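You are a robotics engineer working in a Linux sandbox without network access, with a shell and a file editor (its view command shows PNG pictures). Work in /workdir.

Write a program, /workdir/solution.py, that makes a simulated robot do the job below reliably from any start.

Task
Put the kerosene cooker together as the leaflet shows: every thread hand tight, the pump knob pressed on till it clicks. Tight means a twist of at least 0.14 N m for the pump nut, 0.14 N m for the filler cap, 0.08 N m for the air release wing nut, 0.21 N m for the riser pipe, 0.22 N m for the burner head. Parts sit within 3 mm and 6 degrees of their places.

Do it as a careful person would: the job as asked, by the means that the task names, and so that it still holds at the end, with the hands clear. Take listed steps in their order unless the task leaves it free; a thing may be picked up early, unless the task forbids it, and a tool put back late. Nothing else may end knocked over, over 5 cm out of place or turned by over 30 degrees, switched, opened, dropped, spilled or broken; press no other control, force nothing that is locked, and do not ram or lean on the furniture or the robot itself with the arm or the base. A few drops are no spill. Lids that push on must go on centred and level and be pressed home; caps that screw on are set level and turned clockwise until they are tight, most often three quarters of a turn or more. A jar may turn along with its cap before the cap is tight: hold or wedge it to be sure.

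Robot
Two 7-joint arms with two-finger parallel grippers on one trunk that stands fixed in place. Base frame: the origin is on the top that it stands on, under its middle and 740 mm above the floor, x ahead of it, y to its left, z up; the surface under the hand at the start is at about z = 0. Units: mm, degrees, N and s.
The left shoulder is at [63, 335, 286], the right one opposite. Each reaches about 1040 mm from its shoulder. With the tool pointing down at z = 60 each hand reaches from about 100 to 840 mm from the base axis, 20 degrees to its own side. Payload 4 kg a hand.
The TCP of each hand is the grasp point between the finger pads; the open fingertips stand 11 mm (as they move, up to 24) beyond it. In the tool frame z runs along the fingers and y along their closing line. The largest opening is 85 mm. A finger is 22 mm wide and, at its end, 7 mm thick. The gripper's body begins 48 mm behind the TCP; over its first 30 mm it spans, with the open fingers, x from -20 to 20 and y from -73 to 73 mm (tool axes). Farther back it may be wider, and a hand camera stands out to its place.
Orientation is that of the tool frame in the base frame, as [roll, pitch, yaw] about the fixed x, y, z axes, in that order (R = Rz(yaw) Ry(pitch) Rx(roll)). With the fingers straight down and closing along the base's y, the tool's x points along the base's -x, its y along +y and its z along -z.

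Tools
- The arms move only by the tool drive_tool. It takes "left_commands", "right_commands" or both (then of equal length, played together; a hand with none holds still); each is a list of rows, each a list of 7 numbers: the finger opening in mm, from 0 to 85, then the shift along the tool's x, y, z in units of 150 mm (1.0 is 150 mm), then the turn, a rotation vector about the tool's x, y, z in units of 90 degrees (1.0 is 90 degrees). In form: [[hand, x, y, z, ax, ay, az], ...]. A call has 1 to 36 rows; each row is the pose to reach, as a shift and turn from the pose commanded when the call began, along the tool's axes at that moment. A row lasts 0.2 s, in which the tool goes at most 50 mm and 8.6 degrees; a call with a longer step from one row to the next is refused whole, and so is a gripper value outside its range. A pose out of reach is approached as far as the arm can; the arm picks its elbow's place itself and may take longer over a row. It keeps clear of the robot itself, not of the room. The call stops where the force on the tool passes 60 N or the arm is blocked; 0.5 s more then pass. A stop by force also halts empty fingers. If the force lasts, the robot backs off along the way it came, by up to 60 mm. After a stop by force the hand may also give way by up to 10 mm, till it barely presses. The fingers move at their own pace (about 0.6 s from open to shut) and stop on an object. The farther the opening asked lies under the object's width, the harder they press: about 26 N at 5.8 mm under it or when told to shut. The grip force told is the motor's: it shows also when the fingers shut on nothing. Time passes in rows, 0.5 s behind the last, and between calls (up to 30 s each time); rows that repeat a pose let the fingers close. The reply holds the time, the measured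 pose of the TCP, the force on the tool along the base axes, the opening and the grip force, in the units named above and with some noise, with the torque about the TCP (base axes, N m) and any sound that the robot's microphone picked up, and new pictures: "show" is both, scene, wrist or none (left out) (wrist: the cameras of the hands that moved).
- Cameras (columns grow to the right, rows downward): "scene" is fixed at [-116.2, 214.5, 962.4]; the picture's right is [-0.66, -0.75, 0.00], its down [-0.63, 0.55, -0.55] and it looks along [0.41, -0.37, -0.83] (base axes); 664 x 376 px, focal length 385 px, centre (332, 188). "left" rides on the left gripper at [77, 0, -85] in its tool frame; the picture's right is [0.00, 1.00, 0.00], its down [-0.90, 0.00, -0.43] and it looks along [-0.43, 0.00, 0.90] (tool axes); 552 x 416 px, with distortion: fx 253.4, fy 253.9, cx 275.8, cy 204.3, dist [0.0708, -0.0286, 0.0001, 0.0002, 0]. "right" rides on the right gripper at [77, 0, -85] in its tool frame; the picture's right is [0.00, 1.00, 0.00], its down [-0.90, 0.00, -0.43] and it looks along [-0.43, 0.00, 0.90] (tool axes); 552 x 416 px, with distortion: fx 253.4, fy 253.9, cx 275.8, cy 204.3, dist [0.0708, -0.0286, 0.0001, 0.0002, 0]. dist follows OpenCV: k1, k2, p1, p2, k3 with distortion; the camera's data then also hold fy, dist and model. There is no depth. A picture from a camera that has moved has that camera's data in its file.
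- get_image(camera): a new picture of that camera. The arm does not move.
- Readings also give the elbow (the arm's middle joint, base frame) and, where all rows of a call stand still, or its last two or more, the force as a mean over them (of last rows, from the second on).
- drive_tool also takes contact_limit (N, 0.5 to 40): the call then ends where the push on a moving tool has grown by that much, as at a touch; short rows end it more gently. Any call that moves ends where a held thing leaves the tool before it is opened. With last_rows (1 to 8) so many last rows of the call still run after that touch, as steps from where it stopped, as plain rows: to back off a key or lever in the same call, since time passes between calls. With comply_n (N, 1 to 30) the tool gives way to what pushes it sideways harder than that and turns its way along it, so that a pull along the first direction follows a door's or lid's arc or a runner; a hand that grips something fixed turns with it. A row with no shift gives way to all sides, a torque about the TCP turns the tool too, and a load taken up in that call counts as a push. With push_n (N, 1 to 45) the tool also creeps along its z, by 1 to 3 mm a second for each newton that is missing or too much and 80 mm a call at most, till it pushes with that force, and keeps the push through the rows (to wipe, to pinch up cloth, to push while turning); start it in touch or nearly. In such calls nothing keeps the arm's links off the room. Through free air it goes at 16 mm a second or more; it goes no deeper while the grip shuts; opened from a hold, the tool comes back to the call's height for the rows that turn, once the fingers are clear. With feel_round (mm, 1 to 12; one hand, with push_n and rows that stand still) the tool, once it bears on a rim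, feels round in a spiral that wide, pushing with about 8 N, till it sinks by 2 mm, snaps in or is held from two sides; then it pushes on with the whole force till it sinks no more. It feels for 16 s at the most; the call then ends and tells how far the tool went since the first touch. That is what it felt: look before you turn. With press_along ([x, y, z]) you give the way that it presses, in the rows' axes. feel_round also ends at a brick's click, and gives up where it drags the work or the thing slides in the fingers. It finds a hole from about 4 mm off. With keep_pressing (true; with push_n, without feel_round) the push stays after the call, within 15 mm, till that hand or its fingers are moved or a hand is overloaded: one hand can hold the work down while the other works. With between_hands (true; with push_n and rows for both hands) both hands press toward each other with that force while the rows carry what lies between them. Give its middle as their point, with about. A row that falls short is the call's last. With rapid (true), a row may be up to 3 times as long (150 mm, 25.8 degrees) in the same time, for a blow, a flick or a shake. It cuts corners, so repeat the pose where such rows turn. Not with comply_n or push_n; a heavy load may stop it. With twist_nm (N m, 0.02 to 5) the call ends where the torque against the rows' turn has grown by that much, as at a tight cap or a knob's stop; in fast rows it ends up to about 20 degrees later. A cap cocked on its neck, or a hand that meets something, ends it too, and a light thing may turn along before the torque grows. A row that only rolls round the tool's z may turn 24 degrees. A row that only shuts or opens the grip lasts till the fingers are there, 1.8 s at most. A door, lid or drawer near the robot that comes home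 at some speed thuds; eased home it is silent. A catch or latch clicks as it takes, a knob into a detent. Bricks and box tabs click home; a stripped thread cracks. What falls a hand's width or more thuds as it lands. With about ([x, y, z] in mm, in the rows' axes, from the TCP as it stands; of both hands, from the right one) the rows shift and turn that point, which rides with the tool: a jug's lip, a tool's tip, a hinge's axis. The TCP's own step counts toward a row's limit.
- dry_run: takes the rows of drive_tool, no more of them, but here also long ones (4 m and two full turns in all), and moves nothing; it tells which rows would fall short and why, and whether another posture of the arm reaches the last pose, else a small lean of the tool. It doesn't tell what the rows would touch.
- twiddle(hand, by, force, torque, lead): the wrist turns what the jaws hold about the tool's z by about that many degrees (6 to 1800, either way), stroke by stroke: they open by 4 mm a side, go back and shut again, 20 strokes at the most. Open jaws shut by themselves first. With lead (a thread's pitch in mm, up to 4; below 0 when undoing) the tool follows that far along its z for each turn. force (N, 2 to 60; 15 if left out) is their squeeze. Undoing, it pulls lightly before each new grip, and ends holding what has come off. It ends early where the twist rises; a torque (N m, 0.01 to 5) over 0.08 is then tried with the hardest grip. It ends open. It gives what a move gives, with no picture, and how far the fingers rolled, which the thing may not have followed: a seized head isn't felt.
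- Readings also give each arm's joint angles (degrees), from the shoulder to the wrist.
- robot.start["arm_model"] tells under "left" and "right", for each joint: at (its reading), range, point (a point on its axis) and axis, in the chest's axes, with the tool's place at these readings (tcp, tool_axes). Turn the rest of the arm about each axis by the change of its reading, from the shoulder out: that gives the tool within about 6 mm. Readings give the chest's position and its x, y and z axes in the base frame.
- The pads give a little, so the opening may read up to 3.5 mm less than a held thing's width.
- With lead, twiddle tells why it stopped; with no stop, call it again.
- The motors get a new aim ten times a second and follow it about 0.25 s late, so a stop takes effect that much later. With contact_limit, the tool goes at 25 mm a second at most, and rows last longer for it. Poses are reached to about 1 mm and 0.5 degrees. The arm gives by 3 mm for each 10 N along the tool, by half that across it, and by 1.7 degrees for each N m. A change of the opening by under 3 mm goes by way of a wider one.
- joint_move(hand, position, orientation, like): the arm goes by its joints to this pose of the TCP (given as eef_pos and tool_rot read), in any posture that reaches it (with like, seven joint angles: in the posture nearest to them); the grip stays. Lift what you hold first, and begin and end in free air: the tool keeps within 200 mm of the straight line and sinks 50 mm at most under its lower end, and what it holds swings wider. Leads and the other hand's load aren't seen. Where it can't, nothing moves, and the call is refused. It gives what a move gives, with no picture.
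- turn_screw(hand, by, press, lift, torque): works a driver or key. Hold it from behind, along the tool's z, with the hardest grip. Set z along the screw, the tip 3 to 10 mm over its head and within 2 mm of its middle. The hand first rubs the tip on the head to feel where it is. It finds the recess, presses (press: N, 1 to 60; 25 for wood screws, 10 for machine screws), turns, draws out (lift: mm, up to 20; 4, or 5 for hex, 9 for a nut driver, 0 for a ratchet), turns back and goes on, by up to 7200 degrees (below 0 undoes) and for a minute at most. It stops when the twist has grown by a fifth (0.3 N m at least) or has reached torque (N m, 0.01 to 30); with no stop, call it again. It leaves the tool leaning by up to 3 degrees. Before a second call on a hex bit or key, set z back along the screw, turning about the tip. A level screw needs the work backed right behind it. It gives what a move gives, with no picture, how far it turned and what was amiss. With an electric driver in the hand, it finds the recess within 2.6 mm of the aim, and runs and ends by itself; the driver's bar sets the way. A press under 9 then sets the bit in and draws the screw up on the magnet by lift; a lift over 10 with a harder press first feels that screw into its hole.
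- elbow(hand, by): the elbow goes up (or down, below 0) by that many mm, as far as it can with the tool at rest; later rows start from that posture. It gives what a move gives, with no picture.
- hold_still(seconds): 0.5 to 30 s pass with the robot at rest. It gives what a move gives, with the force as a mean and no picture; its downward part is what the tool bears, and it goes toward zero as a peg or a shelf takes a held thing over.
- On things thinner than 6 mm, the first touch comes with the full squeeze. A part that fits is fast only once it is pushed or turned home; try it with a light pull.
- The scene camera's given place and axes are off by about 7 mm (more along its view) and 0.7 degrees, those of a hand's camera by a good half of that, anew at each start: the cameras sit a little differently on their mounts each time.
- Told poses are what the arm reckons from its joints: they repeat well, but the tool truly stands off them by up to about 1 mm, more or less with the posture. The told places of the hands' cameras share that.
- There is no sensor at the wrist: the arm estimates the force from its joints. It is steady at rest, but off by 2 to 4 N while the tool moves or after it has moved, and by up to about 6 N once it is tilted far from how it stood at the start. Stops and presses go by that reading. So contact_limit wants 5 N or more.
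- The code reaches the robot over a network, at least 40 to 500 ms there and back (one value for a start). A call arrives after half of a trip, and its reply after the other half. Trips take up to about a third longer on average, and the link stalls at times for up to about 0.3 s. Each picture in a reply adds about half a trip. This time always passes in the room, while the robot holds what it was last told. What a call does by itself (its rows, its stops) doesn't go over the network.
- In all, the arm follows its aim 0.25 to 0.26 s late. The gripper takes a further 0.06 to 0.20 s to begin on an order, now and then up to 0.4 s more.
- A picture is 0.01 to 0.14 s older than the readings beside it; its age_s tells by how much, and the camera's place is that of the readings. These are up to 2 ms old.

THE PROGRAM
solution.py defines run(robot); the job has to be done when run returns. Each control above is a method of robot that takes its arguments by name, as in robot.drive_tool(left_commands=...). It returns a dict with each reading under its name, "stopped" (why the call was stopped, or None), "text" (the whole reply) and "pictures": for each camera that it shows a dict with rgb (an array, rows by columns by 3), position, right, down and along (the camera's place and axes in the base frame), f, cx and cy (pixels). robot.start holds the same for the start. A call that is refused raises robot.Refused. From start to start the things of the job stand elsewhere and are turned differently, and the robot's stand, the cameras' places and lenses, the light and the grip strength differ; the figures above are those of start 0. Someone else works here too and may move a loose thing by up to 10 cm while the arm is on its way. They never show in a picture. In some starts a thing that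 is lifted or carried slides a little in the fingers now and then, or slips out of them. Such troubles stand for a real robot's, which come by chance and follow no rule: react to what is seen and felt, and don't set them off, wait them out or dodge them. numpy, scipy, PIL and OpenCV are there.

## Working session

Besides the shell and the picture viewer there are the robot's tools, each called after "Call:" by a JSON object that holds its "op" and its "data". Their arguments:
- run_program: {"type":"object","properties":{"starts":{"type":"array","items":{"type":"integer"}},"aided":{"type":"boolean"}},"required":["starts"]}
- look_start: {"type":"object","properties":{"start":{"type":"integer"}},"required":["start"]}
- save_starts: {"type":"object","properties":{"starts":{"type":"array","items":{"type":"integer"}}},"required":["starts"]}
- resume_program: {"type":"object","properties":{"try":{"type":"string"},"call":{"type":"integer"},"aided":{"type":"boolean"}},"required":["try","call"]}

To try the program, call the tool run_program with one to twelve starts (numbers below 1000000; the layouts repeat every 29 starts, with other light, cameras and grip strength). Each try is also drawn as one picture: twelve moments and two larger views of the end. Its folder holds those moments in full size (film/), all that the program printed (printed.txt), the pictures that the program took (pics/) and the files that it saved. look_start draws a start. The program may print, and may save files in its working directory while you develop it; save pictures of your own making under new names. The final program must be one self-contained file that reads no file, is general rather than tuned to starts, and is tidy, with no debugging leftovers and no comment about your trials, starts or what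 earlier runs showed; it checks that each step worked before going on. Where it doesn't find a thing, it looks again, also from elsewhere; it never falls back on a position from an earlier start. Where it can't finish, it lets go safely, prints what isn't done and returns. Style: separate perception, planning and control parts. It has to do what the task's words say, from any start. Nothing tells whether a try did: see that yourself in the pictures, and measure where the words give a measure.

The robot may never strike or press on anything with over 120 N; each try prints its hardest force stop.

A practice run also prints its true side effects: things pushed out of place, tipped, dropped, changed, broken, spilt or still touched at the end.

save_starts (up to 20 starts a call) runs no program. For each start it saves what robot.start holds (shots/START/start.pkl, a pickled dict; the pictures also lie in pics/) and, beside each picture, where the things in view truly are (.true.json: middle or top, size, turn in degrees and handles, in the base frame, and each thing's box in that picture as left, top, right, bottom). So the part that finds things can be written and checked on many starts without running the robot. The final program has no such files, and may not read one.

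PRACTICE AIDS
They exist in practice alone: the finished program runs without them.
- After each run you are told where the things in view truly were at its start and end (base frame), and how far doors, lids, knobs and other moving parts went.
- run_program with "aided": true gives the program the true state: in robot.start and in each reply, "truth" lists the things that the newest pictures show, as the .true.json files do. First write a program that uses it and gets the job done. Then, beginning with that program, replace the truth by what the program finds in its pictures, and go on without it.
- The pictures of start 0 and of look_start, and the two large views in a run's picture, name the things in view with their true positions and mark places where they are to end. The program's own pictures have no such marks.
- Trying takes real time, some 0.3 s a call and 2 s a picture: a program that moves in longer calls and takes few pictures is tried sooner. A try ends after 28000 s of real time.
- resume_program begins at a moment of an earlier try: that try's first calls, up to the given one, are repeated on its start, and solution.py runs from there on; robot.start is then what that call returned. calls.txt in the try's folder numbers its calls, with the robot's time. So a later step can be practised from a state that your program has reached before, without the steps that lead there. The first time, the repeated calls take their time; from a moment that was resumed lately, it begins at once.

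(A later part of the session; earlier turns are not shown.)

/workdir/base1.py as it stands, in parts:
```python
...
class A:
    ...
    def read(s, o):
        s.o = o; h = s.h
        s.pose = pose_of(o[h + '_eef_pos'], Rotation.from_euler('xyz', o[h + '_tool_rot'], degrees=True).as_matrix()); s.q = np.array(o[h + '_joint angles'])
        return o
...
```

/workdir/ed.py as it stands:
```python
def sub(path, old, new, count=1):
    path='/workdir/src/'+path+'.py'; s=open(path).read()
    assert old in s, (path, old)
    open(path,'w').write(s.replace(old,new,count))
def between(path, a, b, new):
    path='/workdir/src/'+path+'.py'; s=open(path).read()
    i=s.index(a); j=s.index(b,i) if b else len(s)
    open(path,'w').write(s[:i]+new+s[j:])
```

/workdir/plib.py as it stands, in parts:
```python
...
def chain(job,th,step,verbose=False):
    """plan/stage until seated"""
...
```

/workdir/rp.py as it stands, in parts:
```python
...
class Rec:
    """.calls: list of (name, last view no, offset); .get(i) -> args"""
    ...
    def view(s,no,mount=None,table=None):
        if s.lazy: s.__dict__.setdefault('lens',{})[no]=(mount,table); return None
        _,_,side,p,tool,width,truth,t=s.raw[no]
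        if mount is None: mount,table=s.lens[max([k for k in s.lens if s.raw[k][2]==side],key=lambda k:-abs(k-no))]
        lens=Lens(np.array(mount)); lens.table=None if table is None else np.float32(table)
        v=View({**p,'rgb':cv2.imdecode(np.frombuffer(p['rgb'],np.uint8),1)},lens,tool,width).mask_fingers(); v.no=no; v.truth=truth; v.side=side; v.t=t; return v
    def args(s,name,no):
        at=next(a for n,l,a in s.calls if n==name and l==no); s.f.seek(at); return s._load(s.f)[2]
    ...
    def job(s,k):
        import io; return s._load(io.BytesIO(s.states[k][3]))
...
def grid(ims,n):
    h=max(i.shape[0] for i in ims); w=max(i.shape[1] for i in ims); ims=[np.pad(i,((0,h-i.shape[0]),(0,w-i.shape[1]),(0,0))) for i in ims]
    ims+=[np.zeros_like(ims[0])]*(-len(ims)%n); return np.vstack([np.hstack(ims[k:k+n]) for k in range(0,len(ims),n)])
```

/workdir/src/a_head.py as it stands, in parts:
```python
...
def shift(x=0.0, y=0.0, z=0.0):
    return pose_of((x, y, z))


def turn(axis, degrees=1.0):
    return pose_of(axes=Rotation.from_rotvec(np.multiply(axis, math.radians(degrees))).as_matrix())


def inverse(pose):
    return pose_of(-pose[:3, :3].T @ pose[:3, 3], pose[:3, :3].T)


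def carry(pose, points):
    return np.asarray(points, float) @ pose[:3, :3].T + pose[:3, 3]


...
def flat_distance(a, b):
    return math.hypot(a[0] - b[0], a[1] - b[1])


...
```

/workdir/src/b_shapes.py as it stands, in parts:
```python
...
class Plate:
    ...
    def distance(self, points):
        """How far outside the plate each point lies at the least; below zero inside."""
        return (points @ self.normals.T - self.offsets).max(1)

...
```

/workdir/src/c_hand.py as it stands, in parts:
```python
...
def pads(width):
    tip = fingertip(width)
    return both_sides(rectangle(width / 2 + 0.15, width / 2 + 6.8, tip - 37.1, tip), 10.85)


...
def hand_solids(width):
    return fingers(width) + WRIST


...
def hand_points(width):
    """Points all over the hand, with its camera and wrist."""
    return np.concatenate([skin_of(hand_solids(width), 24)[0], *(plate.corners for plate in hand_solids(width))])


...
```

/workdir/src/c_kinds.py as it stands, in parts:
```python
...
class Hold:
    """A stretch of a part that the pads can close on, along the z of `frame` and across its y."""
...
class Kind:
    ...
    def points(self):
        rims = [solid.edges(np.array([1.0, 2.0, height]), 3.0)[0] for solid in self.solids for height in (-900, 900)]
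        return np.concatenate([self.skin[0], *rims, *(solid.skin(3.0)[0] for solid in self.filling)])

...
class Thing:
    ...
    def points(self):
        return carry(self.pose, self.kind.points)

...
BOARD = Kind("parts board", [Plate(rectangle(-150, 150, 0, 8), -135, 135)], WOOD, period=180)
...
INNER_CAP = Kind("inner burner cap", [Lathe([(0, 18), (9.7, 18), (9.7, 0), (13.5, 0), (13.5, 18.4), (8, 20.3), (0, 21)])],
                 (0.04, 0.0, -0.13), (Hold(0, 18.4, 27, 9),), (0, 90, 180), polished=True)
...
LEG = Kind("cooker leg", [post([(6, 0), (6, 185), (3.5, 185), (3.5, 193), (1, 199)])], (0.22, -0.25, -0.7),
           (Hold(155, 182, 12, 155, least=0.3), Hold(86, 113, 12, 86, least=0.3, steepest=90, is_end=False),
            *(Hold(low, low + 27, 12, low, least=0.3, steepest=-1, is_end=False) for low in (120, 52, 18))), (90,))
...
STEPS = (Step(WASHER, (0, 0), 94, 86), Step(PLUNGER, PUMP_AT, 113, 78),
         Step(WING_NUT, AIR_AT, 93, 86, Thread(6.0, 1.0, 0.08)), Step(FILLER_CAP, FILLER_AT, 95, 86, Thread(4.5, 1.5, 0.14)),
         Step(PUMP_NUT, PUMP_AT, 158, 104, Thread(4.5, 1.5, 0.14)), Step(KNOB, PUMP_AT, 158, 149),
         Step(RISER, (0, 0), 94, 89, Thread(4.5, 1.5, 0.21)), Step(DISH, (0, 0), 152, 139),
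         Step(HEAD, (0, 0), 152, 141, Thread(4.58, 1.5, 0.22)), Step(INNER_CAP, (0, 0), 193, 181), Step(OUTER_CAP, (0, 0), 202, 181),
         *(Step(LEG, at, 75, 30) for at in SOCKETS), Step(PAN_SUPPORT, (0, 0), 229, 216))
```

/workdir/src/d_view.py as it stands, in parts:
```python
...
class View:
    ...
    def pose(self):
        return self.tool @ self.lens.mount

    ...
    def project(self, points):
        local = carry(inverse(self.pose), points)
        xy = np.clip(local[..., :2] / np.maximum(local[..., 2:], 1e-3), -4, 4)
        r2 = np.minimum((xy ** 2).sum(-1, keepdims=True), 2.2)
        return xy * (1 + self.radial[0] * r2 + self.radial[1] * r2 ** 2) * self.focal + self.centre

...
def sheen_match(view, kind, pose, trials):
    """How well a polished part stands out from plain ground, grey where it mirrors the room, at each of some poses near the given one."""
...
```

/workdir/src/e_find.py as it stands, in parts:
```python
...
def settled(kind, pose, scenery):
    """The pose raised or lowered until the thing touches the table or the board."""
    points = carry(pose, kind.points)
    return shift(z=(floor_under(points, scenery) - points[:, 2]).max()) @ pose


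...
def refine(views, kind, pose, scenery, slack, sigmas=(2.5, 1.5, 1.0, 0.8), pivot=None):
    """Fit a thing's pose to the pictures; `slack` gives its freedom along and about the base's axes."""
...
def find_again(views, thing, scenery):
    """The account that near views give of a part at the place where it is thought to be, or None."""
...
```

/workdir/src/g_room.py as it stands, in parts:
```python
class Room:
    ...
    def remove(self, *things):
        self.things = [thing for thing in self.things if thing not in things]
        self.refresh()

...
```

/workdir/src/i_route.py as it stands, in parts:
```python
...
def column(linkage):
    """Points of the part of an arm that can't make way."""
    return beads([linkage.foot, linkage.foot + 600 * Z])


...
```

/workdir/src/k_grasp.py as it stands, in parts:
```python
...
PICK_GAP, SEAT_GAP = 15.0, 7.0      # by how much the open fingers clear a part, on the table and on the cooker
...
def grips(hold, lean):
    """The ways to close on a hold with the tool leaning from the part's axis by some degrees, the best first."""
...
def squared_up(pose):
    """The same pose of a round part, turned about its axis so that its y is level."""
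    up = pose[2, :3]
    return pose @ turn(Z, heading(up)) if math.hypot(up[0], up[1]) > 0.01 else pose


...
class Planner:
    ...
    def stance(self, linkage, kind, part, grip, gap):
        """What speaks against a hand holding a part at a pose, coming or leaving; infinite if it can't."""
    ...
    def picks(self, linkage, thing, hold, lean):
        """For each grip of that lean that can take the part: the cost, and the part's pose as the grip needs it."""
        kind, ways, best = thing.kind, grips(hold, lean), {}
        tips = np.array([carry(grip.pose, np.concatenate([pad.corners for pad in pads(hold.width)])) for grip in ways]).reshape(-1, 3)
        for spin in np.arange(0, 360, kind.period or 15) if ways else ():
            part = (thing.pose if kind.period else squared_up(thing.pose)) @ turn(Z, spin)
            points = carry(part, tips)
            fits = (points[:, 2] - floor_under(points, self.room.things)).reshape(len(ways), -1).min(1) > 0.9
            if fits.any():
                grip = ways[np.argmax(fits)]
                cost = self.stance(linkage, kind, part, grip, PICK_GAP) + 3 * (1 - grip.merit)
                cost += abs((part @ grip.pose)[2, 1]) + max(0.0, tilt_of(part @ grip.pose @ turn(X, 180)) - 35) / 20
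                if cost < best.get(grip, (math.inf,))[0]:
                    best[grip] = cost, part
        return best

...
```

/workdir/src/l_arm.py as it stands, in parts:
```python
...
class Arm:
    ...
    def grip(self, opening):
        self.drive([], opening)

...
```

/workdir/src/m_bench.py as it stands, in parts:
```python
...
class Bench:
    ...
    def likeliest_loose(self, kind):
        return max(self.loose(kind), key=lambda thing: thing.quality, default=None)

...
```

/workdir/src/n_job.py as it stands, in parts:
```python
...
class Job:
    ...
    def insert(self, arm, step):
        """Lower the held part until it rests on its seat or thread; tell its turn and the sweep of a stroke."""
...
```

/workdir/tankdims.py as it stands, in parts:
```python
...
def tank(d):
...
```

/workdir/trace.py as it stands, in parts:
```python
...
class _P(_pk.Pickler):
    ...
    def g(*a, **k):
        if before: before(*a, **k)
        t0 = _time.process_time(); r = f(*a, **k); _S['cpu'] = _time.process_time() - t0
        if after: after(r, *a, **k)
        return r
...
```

```bash
cd /workdir; cat > /tmp/e3.py <<'EOF'
import sys; sys.path.insert(0,'/workdir')
from ed import *
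sub('k_grasp','''                cost = self.stance(linkage, kind, part, grip, PICK_GAP) + 3 * (1 - grip.merit)
''','''                cost = self.stance(linkage, kind, part, grip, PICK_GAP) + 3 * (1 - grip.merit) + overhang / 15
''')
sub('k_grasp','''        tips = np.array(''','''        overhang = flat_distance(carry(thing.pose, (hold.low + hold.high) / 2 * Z), thing.middle)
        tips = np.array(''')
EOF
python /tmp/e3.py; cat > t12.py <<'EOF'
exec(open('plib.py').read())
rng=np.random.default_rng(int(sys.argv[1]))
for run in sys.argv[2:]:
    R=Rec(run)
    for n in range(4):
        st=int(rng.integers(11,15)); job=R.job(st); job.planner.made_way={}; room=job.bench.room
        leg=job.bench.likeliest_loose(LEG); room.remove(leg)
        for _ in range(200):
            p=leg.middle+rng.uniform(0,1)*(job.bench.tank.middle-leg.middle)+rng.normal(0,70,3)
            th=Thing(LEG,settled(LEG,shift(*p[:2])@turn(Z,rng.uniform(0,360))@turn(Y,90)@shift(*-LEG.middle),room.things))
            if room.tree.query(th.points[th.points[:,2]>th.points[:,2].min()+2])[0].min()>1 and cdist(th.points[:,:2],room.feet[:,:2]).min()>60 and flat_distance(th.middle,job.bench.tank.middle)>80: break
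        print(run,st,th.middle,'gap %.0f'%room.tree.query(th.middle)[0],chain(job,th,STEPS[st])[1],flush=True)
EOF
(python t12.py 1 020_start8 022_start42 022_start48 022_start49 020_start25 > /tmp/a.log &  python t12.py 2 020_start16 022_start51 022_start44 020_start2 020_start17 > /tmp/b.log; wait); cat /tmp/a.log /tmp/b.log
```

```text
020_start8 12 [201.26  53.94   6.  ] gap 8  L17.1^-75>(620,190,t90) L12.5^90>(620,190,t90) L12.5^90>(620,190,t90) L12.5^90>(620,190,t90) L12.5^90>(620,190,t90) LOOP 36s
020_start8 13 [112.89  29.46   6.  ] gap 50  L16.1^90>(620,190,t90) L9.9^90 6s
020_start8 11 [170.25  16.23   6.  ] gap 47  L12.7^-90>(620,390,t90) L12.5^-90>(620,390,t90) L12.5^-90>(620,390,t90) L12.5^-90>(620,390,t90) L12.5^-90>(620,390,t90) LOOP 42s
020_start8 13 [114.51  75.67   6.  ] gap 32  R16.3^90>(620,-540,t90) R9.4^90 8s
022_start42 12 [393.21 -87.89   6.  ] gap 70  R11.8^-90>(182,143,t0) R0.6 9s
022_start42 13 [244.5  -10.49   6.  ] gap 33  R14.8^90>(530,-176,t90) R9.4^90 9s
022_start42 14 [44.99 90.2   6.  ] gap 117  R15.8^90>(530,-176,t90) R9.4^90 7s
022_start42 11 [135.28 -67.53   6.  ] gap 55  L10.4^-90 5s
022_start48 12 [313.1  103.24   6.  ] gap 71  L10.0^90 7s
022_start48 13 [243.99  30.16   6.  ] gap 40  R10.1^90 7s
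022_start48 13 [269.43   8.08   6.  ] gap 56  R11.6^-90 3s
022_start48 14 [279.34  36.17   6.  ] gap 61  R11.1^90 6s
022_start49 11 [365.81 157.97   6.  ] gap 43  NONE 1s
022_start49 14 [192.76 165.4    6.  ] gap 21  R14.9^-90>(630,-380,t90) R9.9^90 7s
022_start49 12 [322.41 231.12   6.  ] gap 29  L9.9^90 6s
022_start49 14 [356.98 135.19   6.  ] gap 26  R17.9^-75>(630,-380,t90) R9.9^90 5s
020_start25 12 [ 415.74 -321.01    6.  ] gap 53  R10.9^90 3s
020_start25 12 [ 260.03 -168.61    6.  ] gap 43  L11.5^-90>(168,-302,t0) R2.5^16 5s
020_start25 13 [ 276.85 -377.37    6.  ] gap 23  L19.6^90>(540,-136,t90) R9.6^90 4s
020_start25 11 [ 264.58 -164.39    6.  ] gap 37  L9.7^-90 3s
020_start16 14 [177.59 -73.08   6.  ] gap 65  R9.5^90 9s
020_start16 12 [ 114.82 -101.92    6.  ] gap 110  L10.2^90 5s
020_start16 12 [315.42 -17.77   6.  ] gap 16  NONE 2s
020_start16 14 [175.14 -19.59   6.  ] gap 30  L15.3^-90>(630,400,t90) L15.9^90 10s
022_start51 11 [229.9  -74.35   6.  ] gap 26  NONE 1s
022_start51 14 [209.37 -52.89   6.  ] gap 2  NONE 1s
022_start51 11 [ 226.31 -137.8     6.  ] gap 45  L12.9^90>(660,256,t90) L13.6^-90>(141,-157,t0) R0.6 5s
022_start51 11 [ 450.81 -260.57    6.  ] gap 17  NONE 1s
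022_start44 14 [239.79 -63.36   6.  ] gap 57  R9.5^90 8s
022_start44 14 [244.4  -54.62   6.  ] gap 62  R9.6^90 9s
022_start44 12 [284.37 -41.72   6.  ] gap 54  L10.2^90 7s
022_start44 13 [276.69 -23.62   6.  ] gap 63  L10.6^90 8s
020_start2 13 [232.62   0.72   6.  ] gap 41  L10.0^90 5s
020_start2 13 [392.83 257.28   6.  ] gap 128  L11.2^-90 5sTraceback (most recent call last):
  File "/workdir/t12.py", line 9, in <module>
    p=leg.middle+rng.uniform(0,1)*(job.bench.tank.middle-leg.middle)+rng.normal(0,70,3)
      ^^^^^^^^^^
AttributeError: 'NoneType' object has no attribute 'middle'
```

```bash
cd /workdir; for f in runs/01[789]_start*/log.txt runs/02[012]_start*/log.txt; do awk -v f=$f '/==/{k=$4" "$5" "$6} /FORCED/{forced=1} /slipped out/{if(!forced) print f, k, $0; forced=0}' $f; done | cut -c1-210; echo; for f in runs/01[89]_start*/log.txt runs/02[012]_start*/log.txt; do echo -n "$(echo $f | cut -c6-16): $(grep -c lifted $f); "; done; grep -h "plan\|stray\|followed" runs/022_start40/log.txt | tail -22 | cut -c1-150
```

```text
runs/018_start3/log.txt air release wing  264.3 #67 SETBACK it slipped out of the fingers [ 470.  -427.8  165.5] call<swing<follow<travel<set_down
runs/019_start3/log.txt riser pipe cpu  930.8 #323 SETBACK it slipped out of the fingers [320.3 119.   26.3] call<drive<glide<lift<take
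runs/019_start3/log.txt riser pipe cpu  961.4 #338 SETBACK it slipped out of the fingers [321.1 118.9  25.9] call<drive<glide<lift<take
runs/019_start3/log.txt priming dish cpu 1292.3 #517 SETBACK it slipped out of the fingers [ 235.3 -397.2   30.1] call<drive<glide<lift<take
runs/019_start4/log.txt air release wing  347.8 #112 SETBACK it slipped out of the fingers [ 233.4 -106.9   38.5] call<drive<glide<lift<take
runs/019_start4/log.txt cooker leg cpu 2016.8 #725 SETBACK it slipped out of the fingers [196.4 221.1 185.3] call<drive<glide<lift<take
runs/019_start9/log.txt cooker leg cpu 1571.8 #555 SETBACK it slipped out of the fingers [318.3 -36.6 341.2] call<swing<follow<travel<align<insert<mount
runs/019_start9/log.txt pan support cpu 1882.5 #652 SETBACK it slipped out of the fingers [ 421.6 -142.9  265.4] call<swing<follow<travel<align<insert<mount
runs/020_start10/log.txt priming dish cpu  508.9 #201 SETBACK it slipped out of the fingers [ 181.  -422.1   24. ] call<drive<glide<lift<take
runs/020_start2/log.txt pump plunger cpu  393.9 #127 SETBACK it slipped out of the fingers [111.8 -67.8  87.8] call<drive<glide<lift<take
runs/020_start2/log.txt burner head cpu 1148.1 #428 SETBACK it slipped out of the fingers [ 150.4 -212.6   54.1] call<drive<glide<lift<take
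runs/020_start7/log.txt inner burner cap 1819.6 #624 SETBACK it slipped out of the fingers [  23.  -631.2   90.2] call<swing<follow<travel<approach<align<insert<mou
runs/020_start7/log.txt inner burner cap 1959.4 #669 SETBACK it slipped out of the fingers [  10.3 -640.6   87.6] call<swing<follow<travel<approach<set_down
runs/022_start32/log.txt air release wing  619.5 #181 SETBACK it slipped out of the fingers [ 136.8 -218.4  127.8] call<drive<stroke<tighten<mount
runs/022_start32/log.txt air release wing  652.9 #195 SETBACK it slipped out of the fingers [ 144.2 -202.8  119. ] call<drive<glide<lift<take
runs/022_start36/log.txt pump plunger cpu  358.1 #100 SETBACK it slipped out of the fingers [  97.6 -122.6   87.1] call<drive<glide<lift<take
runs/022_start36/log.txt cooker leg cpu 1470.3 #529 SETBACK it slipped out of the fingers [ 270.8 -192.4  431.4] call<swing<follow<travel<approach<align<insert<mou
runs/022_start56/log.txt air release wing  391.2 #126 SETBACK it slipped out of the fingers [ 550.2 -267.7   98.1] call<swing<follow<travel<approach<align<insert<mou

018_start0/: 7; 018_start14: 6; 018_start18: 8; 018_start3/: 4; 018_start4/: 6; 018_start9/: 6; 019_start0/: 23; 019_start1/: 2; 019_start16: 9; 019_start21: 16; 019_start25: 18; 019_start3/: 28; 019_start4/: 19; 019_start7/: 10; 019_start9/: 19; 020_start1/: 3; 020_start10: 14; 020_start11: 18; 020_start12: 18; 020_start16: 17; 020_start17: 17; 020_start2/: 21; 020_start25: 15; 020_start5/: 4; 020_start6/: 8; 020_start7/: 17; 020_start8/: 16; 022_start32: 4; 022_start34: 3; 022_start35: 7; 022_start36: 16; 022_start40: 13; 022_start42: 21; 022_start44: 17; 022_start48: 17; 022_start49: 17; 022_start51: 16; 022_start53: 4; 022_start56: 10;  606.3 #224   followed ooker leg q0.66 n239 [115.1 -89.4 105.5] t0.1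 2
 631.8 #236   plan ('R', np.float64(0.6), 'lean 0', None) 0.3s
 639.0 #240   followed ooker leg q0.54 n109 [111.5 -36.9 105.5] t0.1 1
 641.4 #242   followed ooker leg q0.67 n239 [111.3 -37.6 105.4] t0.2 2
 668.3 #254   stray ooker leg q0.78 n298 [ 171.1 -168.2    6.6] t89.8 4.2s
 702.6 #260   plan ('L', np.float64(29.1), 'lean 90', (array([ 173.8, -149.8,    6. ]), 90)) 3.1s
 727.0 #267   followed ooker leg q0.72 n467 [ 171.1 -167.8    6.3] t89.8 3
 729.6 #269   followed ooker leg q0.73 n634 [ 171.  -167.8    6.2] t89.8 4
 760.3 #279   plan ('L', np.float64(9.0), 'lean 75', None) 0.5s
 771.5 #282   followed ooker leg q1.00 n138 [ 257.4 -101.1    6. ] t90.0 1
 773.9 #284   followed ooker leg q1.00 n297 [ 256.9 -101.7    6. ] t89.9 2
 938.8 #356   plan ('L', np.float64(5.2), 'lean 42', None) 1.1s
 944.4 #359   followed None None
 958.4 #364   stray ooker leg q0.79 n284 [267.6 -98.3   8.3] t88.6 3.9s
 981.5 #369   plan ('L', np.float64(7.8), 'lean 50', None) 0.9s
 987.7 #372   followed ooker leg q0.74 n515 [267.8 -98.7   6.7] t87.6 3
 990.3 #374   followed ooker leg q0.76 n691 [267.2 -98.9   7.2] t87.9 4
1021.4 #388   plan ('L', np.float64(0.6), 'lean 0', None) 0.2s
1031.7 #392   followed None None
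1043.5 #397   plan ('L', np.float64(0.8), 'lean 0', None) 0.2s
1057.3 #400   followed n support q0.75 n1051 [320.8  35.7  11.2] t0.0 1
1059.8 #402   followed n support q0.75 n2195 [320.7  35.6  11.5] t0.0 2
```

```bash
cd /workdir; cat > t13.py <<'EOF'
exec(open('plib.py').read())
rng=np.random.default_rng(int(sys.argv[1])); n_all=0; fails=collections.Counter() if 0 else {}
for lean in (42,50,58,75):
  ways=grips(Hold(155,182,12,155,least=0.05),lean)
  for part in (shift(z=6)@turn(Y,-90),shift(z=6)@turn(Y,90)):
    print(lean,[(round(float(g.merit),2)) for g in ways if carry(part@g.pose,np.concatenate([pad.corners for pad in pads(12)]))[:,2].min()>0.9][:3])
for run in sys.argv[2:]:
    R=Rec(run)
    for n in range(14):
        st=int(rng.integers(11,14)); job=R.job(st); pl=job.planner; pl.made_way={}; room=job.bench.room
        for linkage, other in itertools.permutations(pl.linkages): pl.made_way[linkage]=[column(other)]
        leg=job.bench.likeliest_loose(LEG); room.remove(leg)
        for _ in range(200):
            p=leg.middle+rng.uniform(0,1)*(job.bench.tank.middle-leg.middle)+rng.normal(0,70,3)
            th=Thing(LEG,settled(LEG,shift(*p[:2])@turn(Z,rng.uniform(0,360))@turn(Y,90)@shift(*-LEG.middle),room.things))
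            if room.tree.query(th.points[th.points[:,2]>th.points[:,2].min()+2])[0].min()>1 and cdist(th.points[:,:2],room.feet[:,:2]).min()>60 and flat_distance(th.middle,job.bench.tank.middle)>100: break
        res={}
        for gap in (15,8):
            PICK_GAP=gap; res[gap]=any(pl.picks(l,th,h,lean) for l in pl.linkages for h in LEG.holds for lean in (90,-90,75,-75))
        n_all+=1
        if not res[15]:
            why=[]
            for h in LEG.holds:
                best=None
                for lean in (90,-90):
                  for spin in (0,180):
                    part=squared_up(th.pose)@turn(Z,spin); tool=part@grips(h,lean)[0].pose
                    if tool[2,2]>-0.5: continue
                    tool=shift(z=1.5-carry(tool,hand_points(12))[:,2].min())@tool
                    ds=[(min(plate.distance(carry(inverse(tool),t.points)).min() for plate in hand_solids(20)),t.kind.name[-6:]) for t in room.things if t.kind is not BOARD]
                    best=max(best or (-99,),min(ds))
                why.append('%.0f %s'%best)
            print(run,th.middle,res,why,flush=True)
print(n_all)
EOF
(python t13.py 1 020_start8 022_start42 022_start48 022_start49 020_start25 > /tmp/a.log &  python t13.py 2 020_start16 022_start51 022_start44 020_start11 020_start17 > /tmp/b.log; wait); cat /tmp/a.log; tail -n +9 /tmp/b.log
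```

```text
42 [0.11, 0.1, 0.1]
42 []
50 [0.17, 0.17, 0.17]
50 []
58 [0.11, 0.11, 0.1]
58 []
75 [0.4, 0.4, 0.4]
75 []
022_start42 [ 115.49 -234.32    6.  ] {15: False, 8: False} ['-20 tank', '13 tank', '7 tank', '25 tank', '42 tank']
022_start49 [365.5  149.92   6.  ] {15: False, 8: False} ['-16 tank', '-12 tank', '-8 tank', '-9 tank', '-18 er leg']
022_start49 [252.67 362.59   6.  ] {15: False, 8: False} ['-9 er leg', '-18 er leg', '-8 er leg', '-6 holder', '-5 holder']
020_start25 [ 158.09 -419.21    6.  ] {15: False, 8: False} ['62 tank', '49 tank', '54 tank', '19 holder', '0 holder']
70
020_start16 [ 67.05 258.05   6.  ] {15: False, 8: False} ['-5 holder', '29 holder', '7 holder', '51 holder', '62 holder']
022_start44 [300.71 -76.57   6.  ] {15: False, 8: False} ['-17 tank', '-19 tank', '-17 tank', '-13 tank', '-9 tank']
020_start17 [312.14 107.89   6.  ] {15: False, 8: False} ['-20 tank', '-19 tank', '-14 tank', '-12 tank', '-15 tank']
70
```

```bash
cd /workdir; sed -i 's/Hold(155, 182, 12, 155, least=0.3)/Hold(155, 182, 12, 155, least=0.15)/' src/c_kinds.py; grep -n "small\|scrutiny\|rner cap\|SEARCH\|==" runs/022_start56/log.txt | cut -c1-170 | head -90; cat c6.py; sed -n '/def sheen_match/,/^def /p' src/d_view.py
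```

```text
35: 224.8 #69   small 35.0s 
37:      urner cap q0.67 n240 [ 167.5 -157.8   14.7] t0.0 
45:      urner cap q0.30 n173 [ 477.8 -529.3   13.6] t87.3
48: 258.7 #71   scrutiny rner head q0.50 n520 [ 364.7 -413.2   34.1] t0.0 -> rner head q0.54 n267 [ 365.1 -413.1   34.1] t0.0 1 
50: 262.5 #73   find_again v25 urner cap q0.39 n80 [ 475.7 -527.    13.6] t91.7 moved [-2.1  2.3 -0. ]  0.5s
52: 270.8 #75   find_again v26 urner cap q0.26 n200 [ 478.9 -529.7   13.2] t89.5 moved [ 1.1 -0.4 -0.4]  1.3s
54: 279.9 #77   find_again v27 urner cap q0.29 n269 [ 478.4 -529.3   14.2] t84.1 moved [ 0.6 -0.1  0.6]  1.6s
55: 279.9 #77   scrutiny urner cap q0.30 n173 [ 477.8 -529.3   13.6] t87.3 -> None None 
56: 279.9 #77   small 10.9s
57: 279.9 #77 == fibre washer cpu 73 mem 333 00:01:16
75: 332.4 #97 == pump plunger cpu 75 mem 334 00:02:05
92: 361.5 #114 == air release wing nut cpu 77 mem 334 00:02:35
106: 391.2 #126 SEARCH air release wing nut [ 550.2 -267.7   98.1]
109: 406.8 #132   small 0.9s 
117: 435.9 #140   scrutiny  wing nut q0.50 n100 [ 517. -203.   14.] t0.0 ->  wing nut q0.50 n211 [ 517.1 -202.3   14. ] t0.0 3 
149: 585.3 #199 == filler cap cpu 85 mem 334 00:07:35
173: 684.9 #236 == pump nut cpu 88 mem 334 00:10:22
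197: 787.1 #274 == pump knob cpu 91 mem 334 00:13:26
216: 827.5 #295 == riser pipe cpu 95 mem 334 00:14:17
248: 951.1 #357 == priming dish cpu 101 mem 338 00:17:06
258: 968.9 #365 SEARCH priming dish [ 185.  -533.8   14.3]
261: 981.7 #370   small 0.8s 
279:1014.5 #388 == burner head cpu 108 mem 463 00:18:16
302:1107.5 #423 == inner burner cap cpu 115 mem 463 00:20:44
303:1107.5 #423 SEARCH inner burner cap None
318:1229.5 #453   small 9.8s 
319:      urner cap q0.26 n139 [502.6 350.4  13.5] t87.3
321:1243.1 #455   find_again v96 urner cap q0.23 n72 [500.6 343.2  10.5] t0.0 moved [-1.9 -7.2 -3.1]  0.5s
323:1251.4 #457   find_again v97 urner cap q0.23 n154 [501.5 341.8  14.2] t93.3 moved [-1.1 -8.6  0.7]  1.0s
325:1260.2 #459   find_again v98 urner cap q0.17 n260 [497.3 343.3  12.3] t89.2 moved [-5.3 -7.1 -1.2]  1.5s
326:1260.2 #459   scrutiny urner cap q0.26 n139 [502.6 350.4  13.5] t87.3 -> None None 
327:1260.2 #459   small 10.4s
337:1348.5 #480   small 10.5s
exec(open('rp.py').read())
import sys
for run in sys.argv[1:]:
    R=Rec(run); out=[]
    for no in sorted(set(R.nos('find_again'))):
        vs,thing,sc=R.args('find_again',no)
        if thing.kind is INNER_CAP and isinstance(vs,(list,tuple)):
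            t=find_again(vs,thing,sc); tr=true_near(vs[-1],INNER_CAP,t.middle); d=np.linalg.norm(t.middle-tr['centre']) if tr else 999
            out.append(f"{no}:{len(vs)}v q{t.quality:.2f} "+(f"d{d:.0f} t{tilt_of(t.pose):.0f}/{tr['tilt']}" if d<40 else 'MIRAGE'))
    print(run,' | '.join(out),flush=True)
def sheen_match(view, kind, pose, trials):
    """How well a polished part stands out from plain ground, grey where it mirrors the room, at each of some poses near the given one."""
    (points, normals), eye, body = [values[::5] for values in kind.skin], carry(inverse(pose), view.eye), [(kind.solids, np.eye(4))]
    sight = unit(eye - points)
    facing = (sight * normals).sum(1, keepdims=True)
    mirror = points[(facing[:, 0] > 0.2) & ((2 * facing * normals - sight) @ pose[2, :3] > 0.25) & ~hidden(points + 0.3 * normals, eye, body)]
    rim, outward = contour(view, kind.solids, pose, spacing=4)[:2]
    halo = rim + (2 + 2 * np.linalg.norm(eye) / view.focal[0]) * outward
    halo = halo[~hidden(halo + 40 * unit(halo - eye), eye, body)]
    if min(len(mirror), len(halo)) < 2:
        return np.zeros(len(trials))
    inside, around = (sample(view.colour, view.project(spread(trials, cloud)))[..., :2] for cloud in (mirror, halo))
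    ground, grey = np.median(around, axis=1, keepdims=True), np.exp(-0.5 * (np.linalg.norm(inside, axis=-1) / 0.16) ** 2)
    return (grey * contrast(inside, ground)).mean(1) - np.minimum(contrast(around, ground), contrast(around, WOOD[:2]) + 0.1).mean(1)


def nearest_edges(view, pixels, normals, sigma):
```

```bash
cd /workdir; cat src/d_view.py; sed -n '/^def draw/,/^def /p' dev.py; cat > t14.py <<'EOF'
exec(open('rp.py').read())
R=Rec('022_start56'); vs,th,sc=R.args('find_again',27); t=find_again(vs,th,sc); print(t.pose,t.quality)
ims=[]
for v in list(vs)+[R.view(n) for n in (96,97,98)]:
    c=t.middle if v.no<90 else np.array([500,343,12.]); px=v.project(c[None])[0].astype(int); 
    im=np.pad(np.asarray(v.rgb)[...,::-1],((60,60),(60,60),(0,0)))[px[1]+15:px[1]+105,px[0]+15:px[0]+105]
    ims.append(cv2.resize(im,None,fx=4,fy=4,interpolation=cv2.INTER_CUBIC))
    if v.no<90: print(v.no,sheen_match(v,INNER_CAP,t.pose,t.pose[None]),refine([v],INNER_CAP,t.pose,sc,[.1,.1,.1,.1,.1,.1])[1].support)
cv2.imwrite('t1.png',grid(ims,3))
EOF
python t14.py
```

```text
TABLE_TINT = np.float32([0.23, 0.10])


class Lens:
    """Where a camera sits on what carries it, and how it sees the colour of the table."""

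    def __init__(self, mount):
        self.mount, self.table = mount, None

    def learn_table(self, views):
        tints = np.concatenate([view.tint[view.open > 0] for view in views])
        self.table = np.median(tints[tints[:, 0] > 0.7 * np.percentile(tints[:, 0], 92)], axis=0)


def camera_pose(picture):
    axes = np.array([picture["right"], picture["down"], picture["along"]]).T
    return pose_of(picture["position"], Rotation.from_matrix(axes).as_matrix())


class View:
    """A picture, with the pose of the tool that carried the camera and the opening of its fingers."""

    def __init__(self, picture, lens, tool=np.eye(4), width=None):
        self.lens, self.tool, self.width = lens, tool, width
        self.focal = np.array([picture["f"], picture.get("fy", picture["f"])])
        self.centre = np.array([picture["cx"], picture["cy"]]) - 0.5
        self.radial = np.array(picture.get("dist", (0, 0)))[:2]
        self.rgb = cv2.GaussianBlur(np.asarray(picture["rgb"], np.float32), (0, 0), 0.6)
        self.open = np.zeros(self.rgb.shape[:2], np.uint8)
        self.open[3:-3, 3:-3] = 255

    @property
    def pose(self):
        return self.tool @ self.lens.mount

    @property
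    def eye(self):
        return self.pose[:3, 3]

    def project(self, points):
        local = carry(inverse(self.pose), points)
        xy = np.clip(local[..., :2] / np.maximum(local[..., 2:], 1e-3), -4, 4)
        r2 = np.minimum((xy ** 2).sum(-1, keepdims=True), 2.2)
        return xy * (1 + self.radial[0] * r2 + self.radial[1] * r2 ** 2) * self.focal + self.centre

    def rays(self, pixels):
        bent = (np.asarray(pixels, float) - self.centre) / self.focal
        xy = bent
        for _ in range(5):
            r2 = (xy ** 2).sum(-1, keepdims=True)
            xy = bent / (1 + self.radial[0] * r2 + self.radial[1] * r2 ** 2)
        return unit(np.concatenate([xy, np.ones_like(xy[..., :1])], -1)) @ self.pose[:3, :3].T

    def on_plane(self, pixels, height):
        rays = self.rays(pixels)
        return self.eye + rays * (height - self.eye[2]) / np.minimum(rays[..., 2:], -1e-3)

    def shows(self, pixels):
        return sample(self.open, pixels) > 250

    def silhouette(self, clouds, margin):
        """A mask over the convex hulls of some sets of points."""
        mask = np.zeros_like(self.open)
        for cloud in clouds:
            hull = cv2.convexHull(np.round(self.project(cloud) * 8).astype(np.int32))
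            cv2.fillConvexPoly(mask, hull, 255, shift=3)
        return cv2.dilate(mask, disc(margin)) > 0

    def mask_fingers(self):
        self.open[self.silhouette([carry(self.tool, plate.corners) for plate in fingers(self.width)], 2)] = 0
        return self

    @property
    def tint(self):
        """The logarithms of green over red and of green over blue."""
        logs = np.log(cv2.GaussianBlur(self.rgb, (0, 0), 1.0) + 6)
        return logs[..., 1:2] - logs[..., ::2]

    @cached_property
    def bare(self):
        """A mask of the bare table: patches of its colour, with the glare that they shade into."""
        green, blue = np.moveaxis(self.tint - self.lens.table * [0, 1], 2, 0).astype(np.float32)
        green /= self.lens.table[0]
        bright = np.log(cv2.GaussianBlur(self.rgb[..., 1], (0, 0), 1.0) + 25)
        steep = [np.hypot(*np.gradient(cv2.GaussianBlur(image, (0, 0), 1.0))) for image in (green, bright)]
        smooth = self.open * ((green > 0.15) & (np.abs(blue) < 0.17) & (steep[0] < 0.045) & (steep[1] < 0.05))
        count, patches = cv2.connectedComponents(cv2.morphologyEx(smooth, cv2.MORPH_OPEN, disc(3)), connectivity=4)
        sure = ndimage.mean(green > 0.78, patches, np.arange(count)) > 0.3
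        sure[0] = False
        return cv2.dilate(np.uint8(255) * sure[patches], disc(1))

    @cached_property
    def colour(self):
        """The tint against grey, and the logarithm of the brightness against that of the table nearby."""
        bright, bare = np.log(self.rgb[..., 1] + 6), np.float32(self.bare[::8, ::8] > 0)
        level = (cv2.GaussianBlur(bare * bright[::8, ::8], (0, 0), 7) + 0.01 * np.median(bright)) / (cv2.GaussianBlur(bare, (0, 0), 7) + 0.01)
        return np.dstack([self.tint - self.lens.table + TABLE_TINT, bright - cv2.resize(level, bright.shape[::-1])]).astype(np.float32)

    @cached_property
    def flow(self):
        """The strength of edges with twice their direction, as two channels."""
        gx, gy = (cv2.Sobel(self.rgb, cv2.CV_32F, *d, scale=0.25) for d in ((1, 0), (0, 1)))
        tensor = np.dstack([(gx * gx - gy * gy).sum(2), 2 * (gx * gy).sum(2)])
        tensor /= (self.rgb.mean(2, keepdims=True) + 40) ** 2
        tensor /= np.linalg.norm(tensor, axis=2, keepdims=True) + 0.12 ** 2
        return cv2.GaussianBlur(tensor * (self.open[..., None] > 0), (0, 0), 1.0)


def disc(radius):
    return cv2.getStructuringElement(cv2.MORPH_ELLIPSE, (2 * radius + 1,) * 2)


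def sample(image, pixels):
    """The image at an array of pixel positions, interpolated."""
    flat = np.asarray(pixels, np.float32).reshape(-1, 2)
    count = len(flat)
    grid = np.zeros((count // 512 + 1, 512, 2), np.float32)
    grid.reshape(-1, 2)[:count] = flat
    values = cv2.remap(image, grid, None, cv2.INTER_LINEAR).reshape(-1, *image.shape[2:])[:count]
    return values.reshape(np.shape(pixels)[:-1] + image.shape[2:])


def contour(view, solids, pose, others=(), spacing=2.5):
    """A body's visible edge points and outward directions (in its own frame), and their pixels and normals in the picture."""
    eye = carry(inverse(pose), view.eye)
    step = spacing * np.linalg.norm(eye) / view.focal[0]
    points, tangents, outward = map(np.concatenate, zip(*(solid.edges(eye, step) for solid in solids)))
    pixels = view.project(carry(pose, points))
    keep = view.shows(pixels)
    keep[keep] = ~hidden(carry(pose, points + 0.25 * outward)[keep], view.eye, [(solids, pose), *others])
    points, pixels = points[keep], pixels[keep]
    along = unit(view.project(carry(pose, points + 0.1 * tangents[keep])) - pixels)
    return points, outward[keep], pixels, along[:, ::-1] * [1, -1]


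def edge_match(view, solids, pose, trials, others, spacing):
    """How well a body's edges meet the picture's at each of some poses near the given one: (sums, count)."""
    points, _, _, normals = contour(view, solids, pose, others, spacing)
    wanted = np.c_[normals[:, 0] ** 2 - normals[:, 1] ** 2, 2 * normals.prod(1)]
    return (sample(view.flow, view.project(spread(trials, points))) * wanted).sum((1, 2)), len(points)


def contrast(colours, others, scale=0.08):
    """How clearly some colours differ from others, from 0 to 1."""
    off = (((colours - others) / scale) ** 2).sum(-1)
    return off / (off + 1)


def sheen_match(view, kind, pose, trials):
    """How well a polished part stands out from plain ground, grey where it mirrors the room, at each of some poses near the given one."""
    (points, normals), eye, body = [values[::5] for values in kind.skin], carry(inverse(pose), view.eye), [(kind.solids, np.eye(4))]
    sight = unit(eye - points)
    facing = (sight * normals).sum(1, keepdims=True)
    mirror = points[(facing[:, 0] > 0.2) & ((2 * facing * normals - sight) @ pose[2, :3] > 0.25) & ~hidden(points + 0.3 * normals, eye, body)]
    rim, outward = contour(view, kind.solids, pose, spacing=4)[:2]
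    halo = rim + (2 + 2 * np.linalg.norm(eye) / view.focal[0]) * outward
    halo = halo[~hidden(halo + 40 * unit(halo - eye), eye, body)]
    if min(len(mirror), len(halo)) < 2:
        return np.zeros(len(trials))
    inside, around = (sample(view.colour, view.project(spread(trials, cloud)))[..., :2] for cloud in (mirror, halo))
    ground, grey = np.median(around, axis=1, keepdims=True), np.exp(-0.5 * (np.linalg.norm(inside, axis=-1) / 0.16) ** 2)
    return (grey * contrast(inside, ground)).mean(1) - np.minimum(contrast(around, ground), contrast(around, WOOD[:2]) + 0.1).mean(1)


def nearest_edges(view, pixels, normals, sigma):
    """For each pixel: how far along its normal the likeliest edge lies, and how clear it is (0 to 1)."""
    steps = span(math.ceil(2.5 * sigma) + 1, 0.5)
    line = pixels[:, None] + steps[:, None] * normals[:, None]
    along = (normals[:, ::-1] * [1, -1])[:, None]
    profile = sum(sample(view.rgb, line + k * along) for k in (-1, 0, 1)) / 3
    slope = np.linalg.norm(profile[:, 2:] - profile[:, :-2], axis=-1) / (profile[:, 1:-1].mean(-1) + 40)
    before, here, after = slope[:, :-2], slope[:, 1:-1], slope[:, 2:]
    clarity = here ** 2 / (here ** 2 + 0.06 ** 2) * ((here >= before) & (here > after)) * view.shows(line[:, 2:-2])
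    best = np.argmax(clarity * here ** 0.25 * np.exp(-0.5 * (steps[2:-2] / sigma) ** 2), axis=1)
    pick = np.arange(len(pixels)), best
    fine = (before[pick] - after[pick]) / np.minimum(before[pick] - 2 * here[pick] + after[pick], -1e-9) / 2
    return steps[2:-2][best] + 0.5 * np.clip(fine, -0.5, 0.5), clarity[pick]


@dataclass
class Fit:
    values: np.ndarray
    support: float      # the share of the model's edges that the pictures confirm
    count: int


def fit_edges(scene, start, slack, sigmas=(3, 2, 1.2, 0.8, 0.8), spacing=2.5, swell=0.01):
    """Adjust some values until the edges of bodies meet those in the pictures.

    scene(values) lists (view, solids, their pose, bodies in front); slack tells how far each value
    is expected to be from its start, and swell how much thicker or thinner the bodies may look."""
    start, slack = np.append(start, 0.0), np.append(slack, swell)
    values = start.copy()
    miss = clarity = np.zeros(0)
    for sigma in sigmas:
        found = []
        for view, solids, pose, others in scene(values[:-1]):
            points, outward, pixels, normals = contour(view, solids, pose, others, spacing)
            offset, clear = nearest_edges(view, pixels, normals, sigma)
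            found.append((points, outward, normals, (pixels * normals).sum(1) + offset, clear))

        def misses(trial):
            return np.concatenate([(view.project(carry(pose, points + trial[-1] * outward)) * normals).sum(1) - goal
                                   for (view, _, pose, _), (points, outward, normals, goal, _) in zip(scene(trial[:-1]), found)])

        clarity, miss = np.concatenate([entry[-1] for entry in found]), misses(values)
        jacobian = np.array([(misses(values + 0.01 * e) - miss) / 0.01 for e in np.eye(len(values))]).T
        for _ in range(4):
            weight = clarity / (1 + (miss / (0.6 * sigma)) ** 2) ** 2
            info = jacobian.T @ (weight[:, None] * jacobian) + np.diag(slack ** -2.0)
            step = -np.linalg.solve(info, jacobian.T @ (weight * miss) + (values - start) / slack ** 2)
            values, miss = values + step, miss + jacobian @ step
    support = float(np.mean(clarity * np.exp(-0.5 * (miss / 0.8) ** 2))) if len(miss) else 0.0
    return Fit(values[:-1], support, len(miss))


def draw(view, bodies, centre=None, half=None, z=3, g=0.75, others=(), mask=False, text=None):
    im=(255*(np.clip(view.rgb[:,:,::-1],0,255)/255.)**g).astype(np.uint8)
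    if mask: im[view.open==0,2]+=60
    if centre is None: u0=np.zeros(2); size=(im.shape[1]*z,im.shape[0]*z)
    else: u0=view.project(np.array(centre,float))-half; size=(2*half*z,2*half*z)
    im=cv2.warpAffine(im,np.array([[z,0,-u0[0]*z],[0,z,-u0[1]*z]],float),(int(size[0]),int(size[1])),flags=cv2.INTER_CUBIC)
    for solids,pose in bodies:
        _,_,px,_=contour(view,solids,pose,others)
        for p in (px-u0)*z: cv2.circle(im,(int(p[0]*16),int(p[1]*16)),12 if z>1.5 else 6,(255,0,255),-1,cv2.LINE_AA,4)
    if text: cv2.putText(im,text,(3,12),0,0.45,(0,255,255),1)
    return im
def fit_dims(scene, D, slack, sigmas=(3,2,2,1.5,1.2,1,.8,.8,.8), spacing=2.0, quiet=()):
[[   0.08   -0.1     0.99  468.05]
 [   1.      0.     -0.08 -528.52]
 [   0.      0.99    0.1    13.12]
 [   0.      0.      0.      1.  ]] 0.2875420086038186
25 [0.52] 0.3118677887590127
26 [0.33] 0.47543554356239043
27 [0.4] 0.39051117629121096[ WARN:0@2.332] global loadsave.cpp:1063 imwrite_ Unsupported depth image for selected encoder is fallbacked to CV_8U.
```

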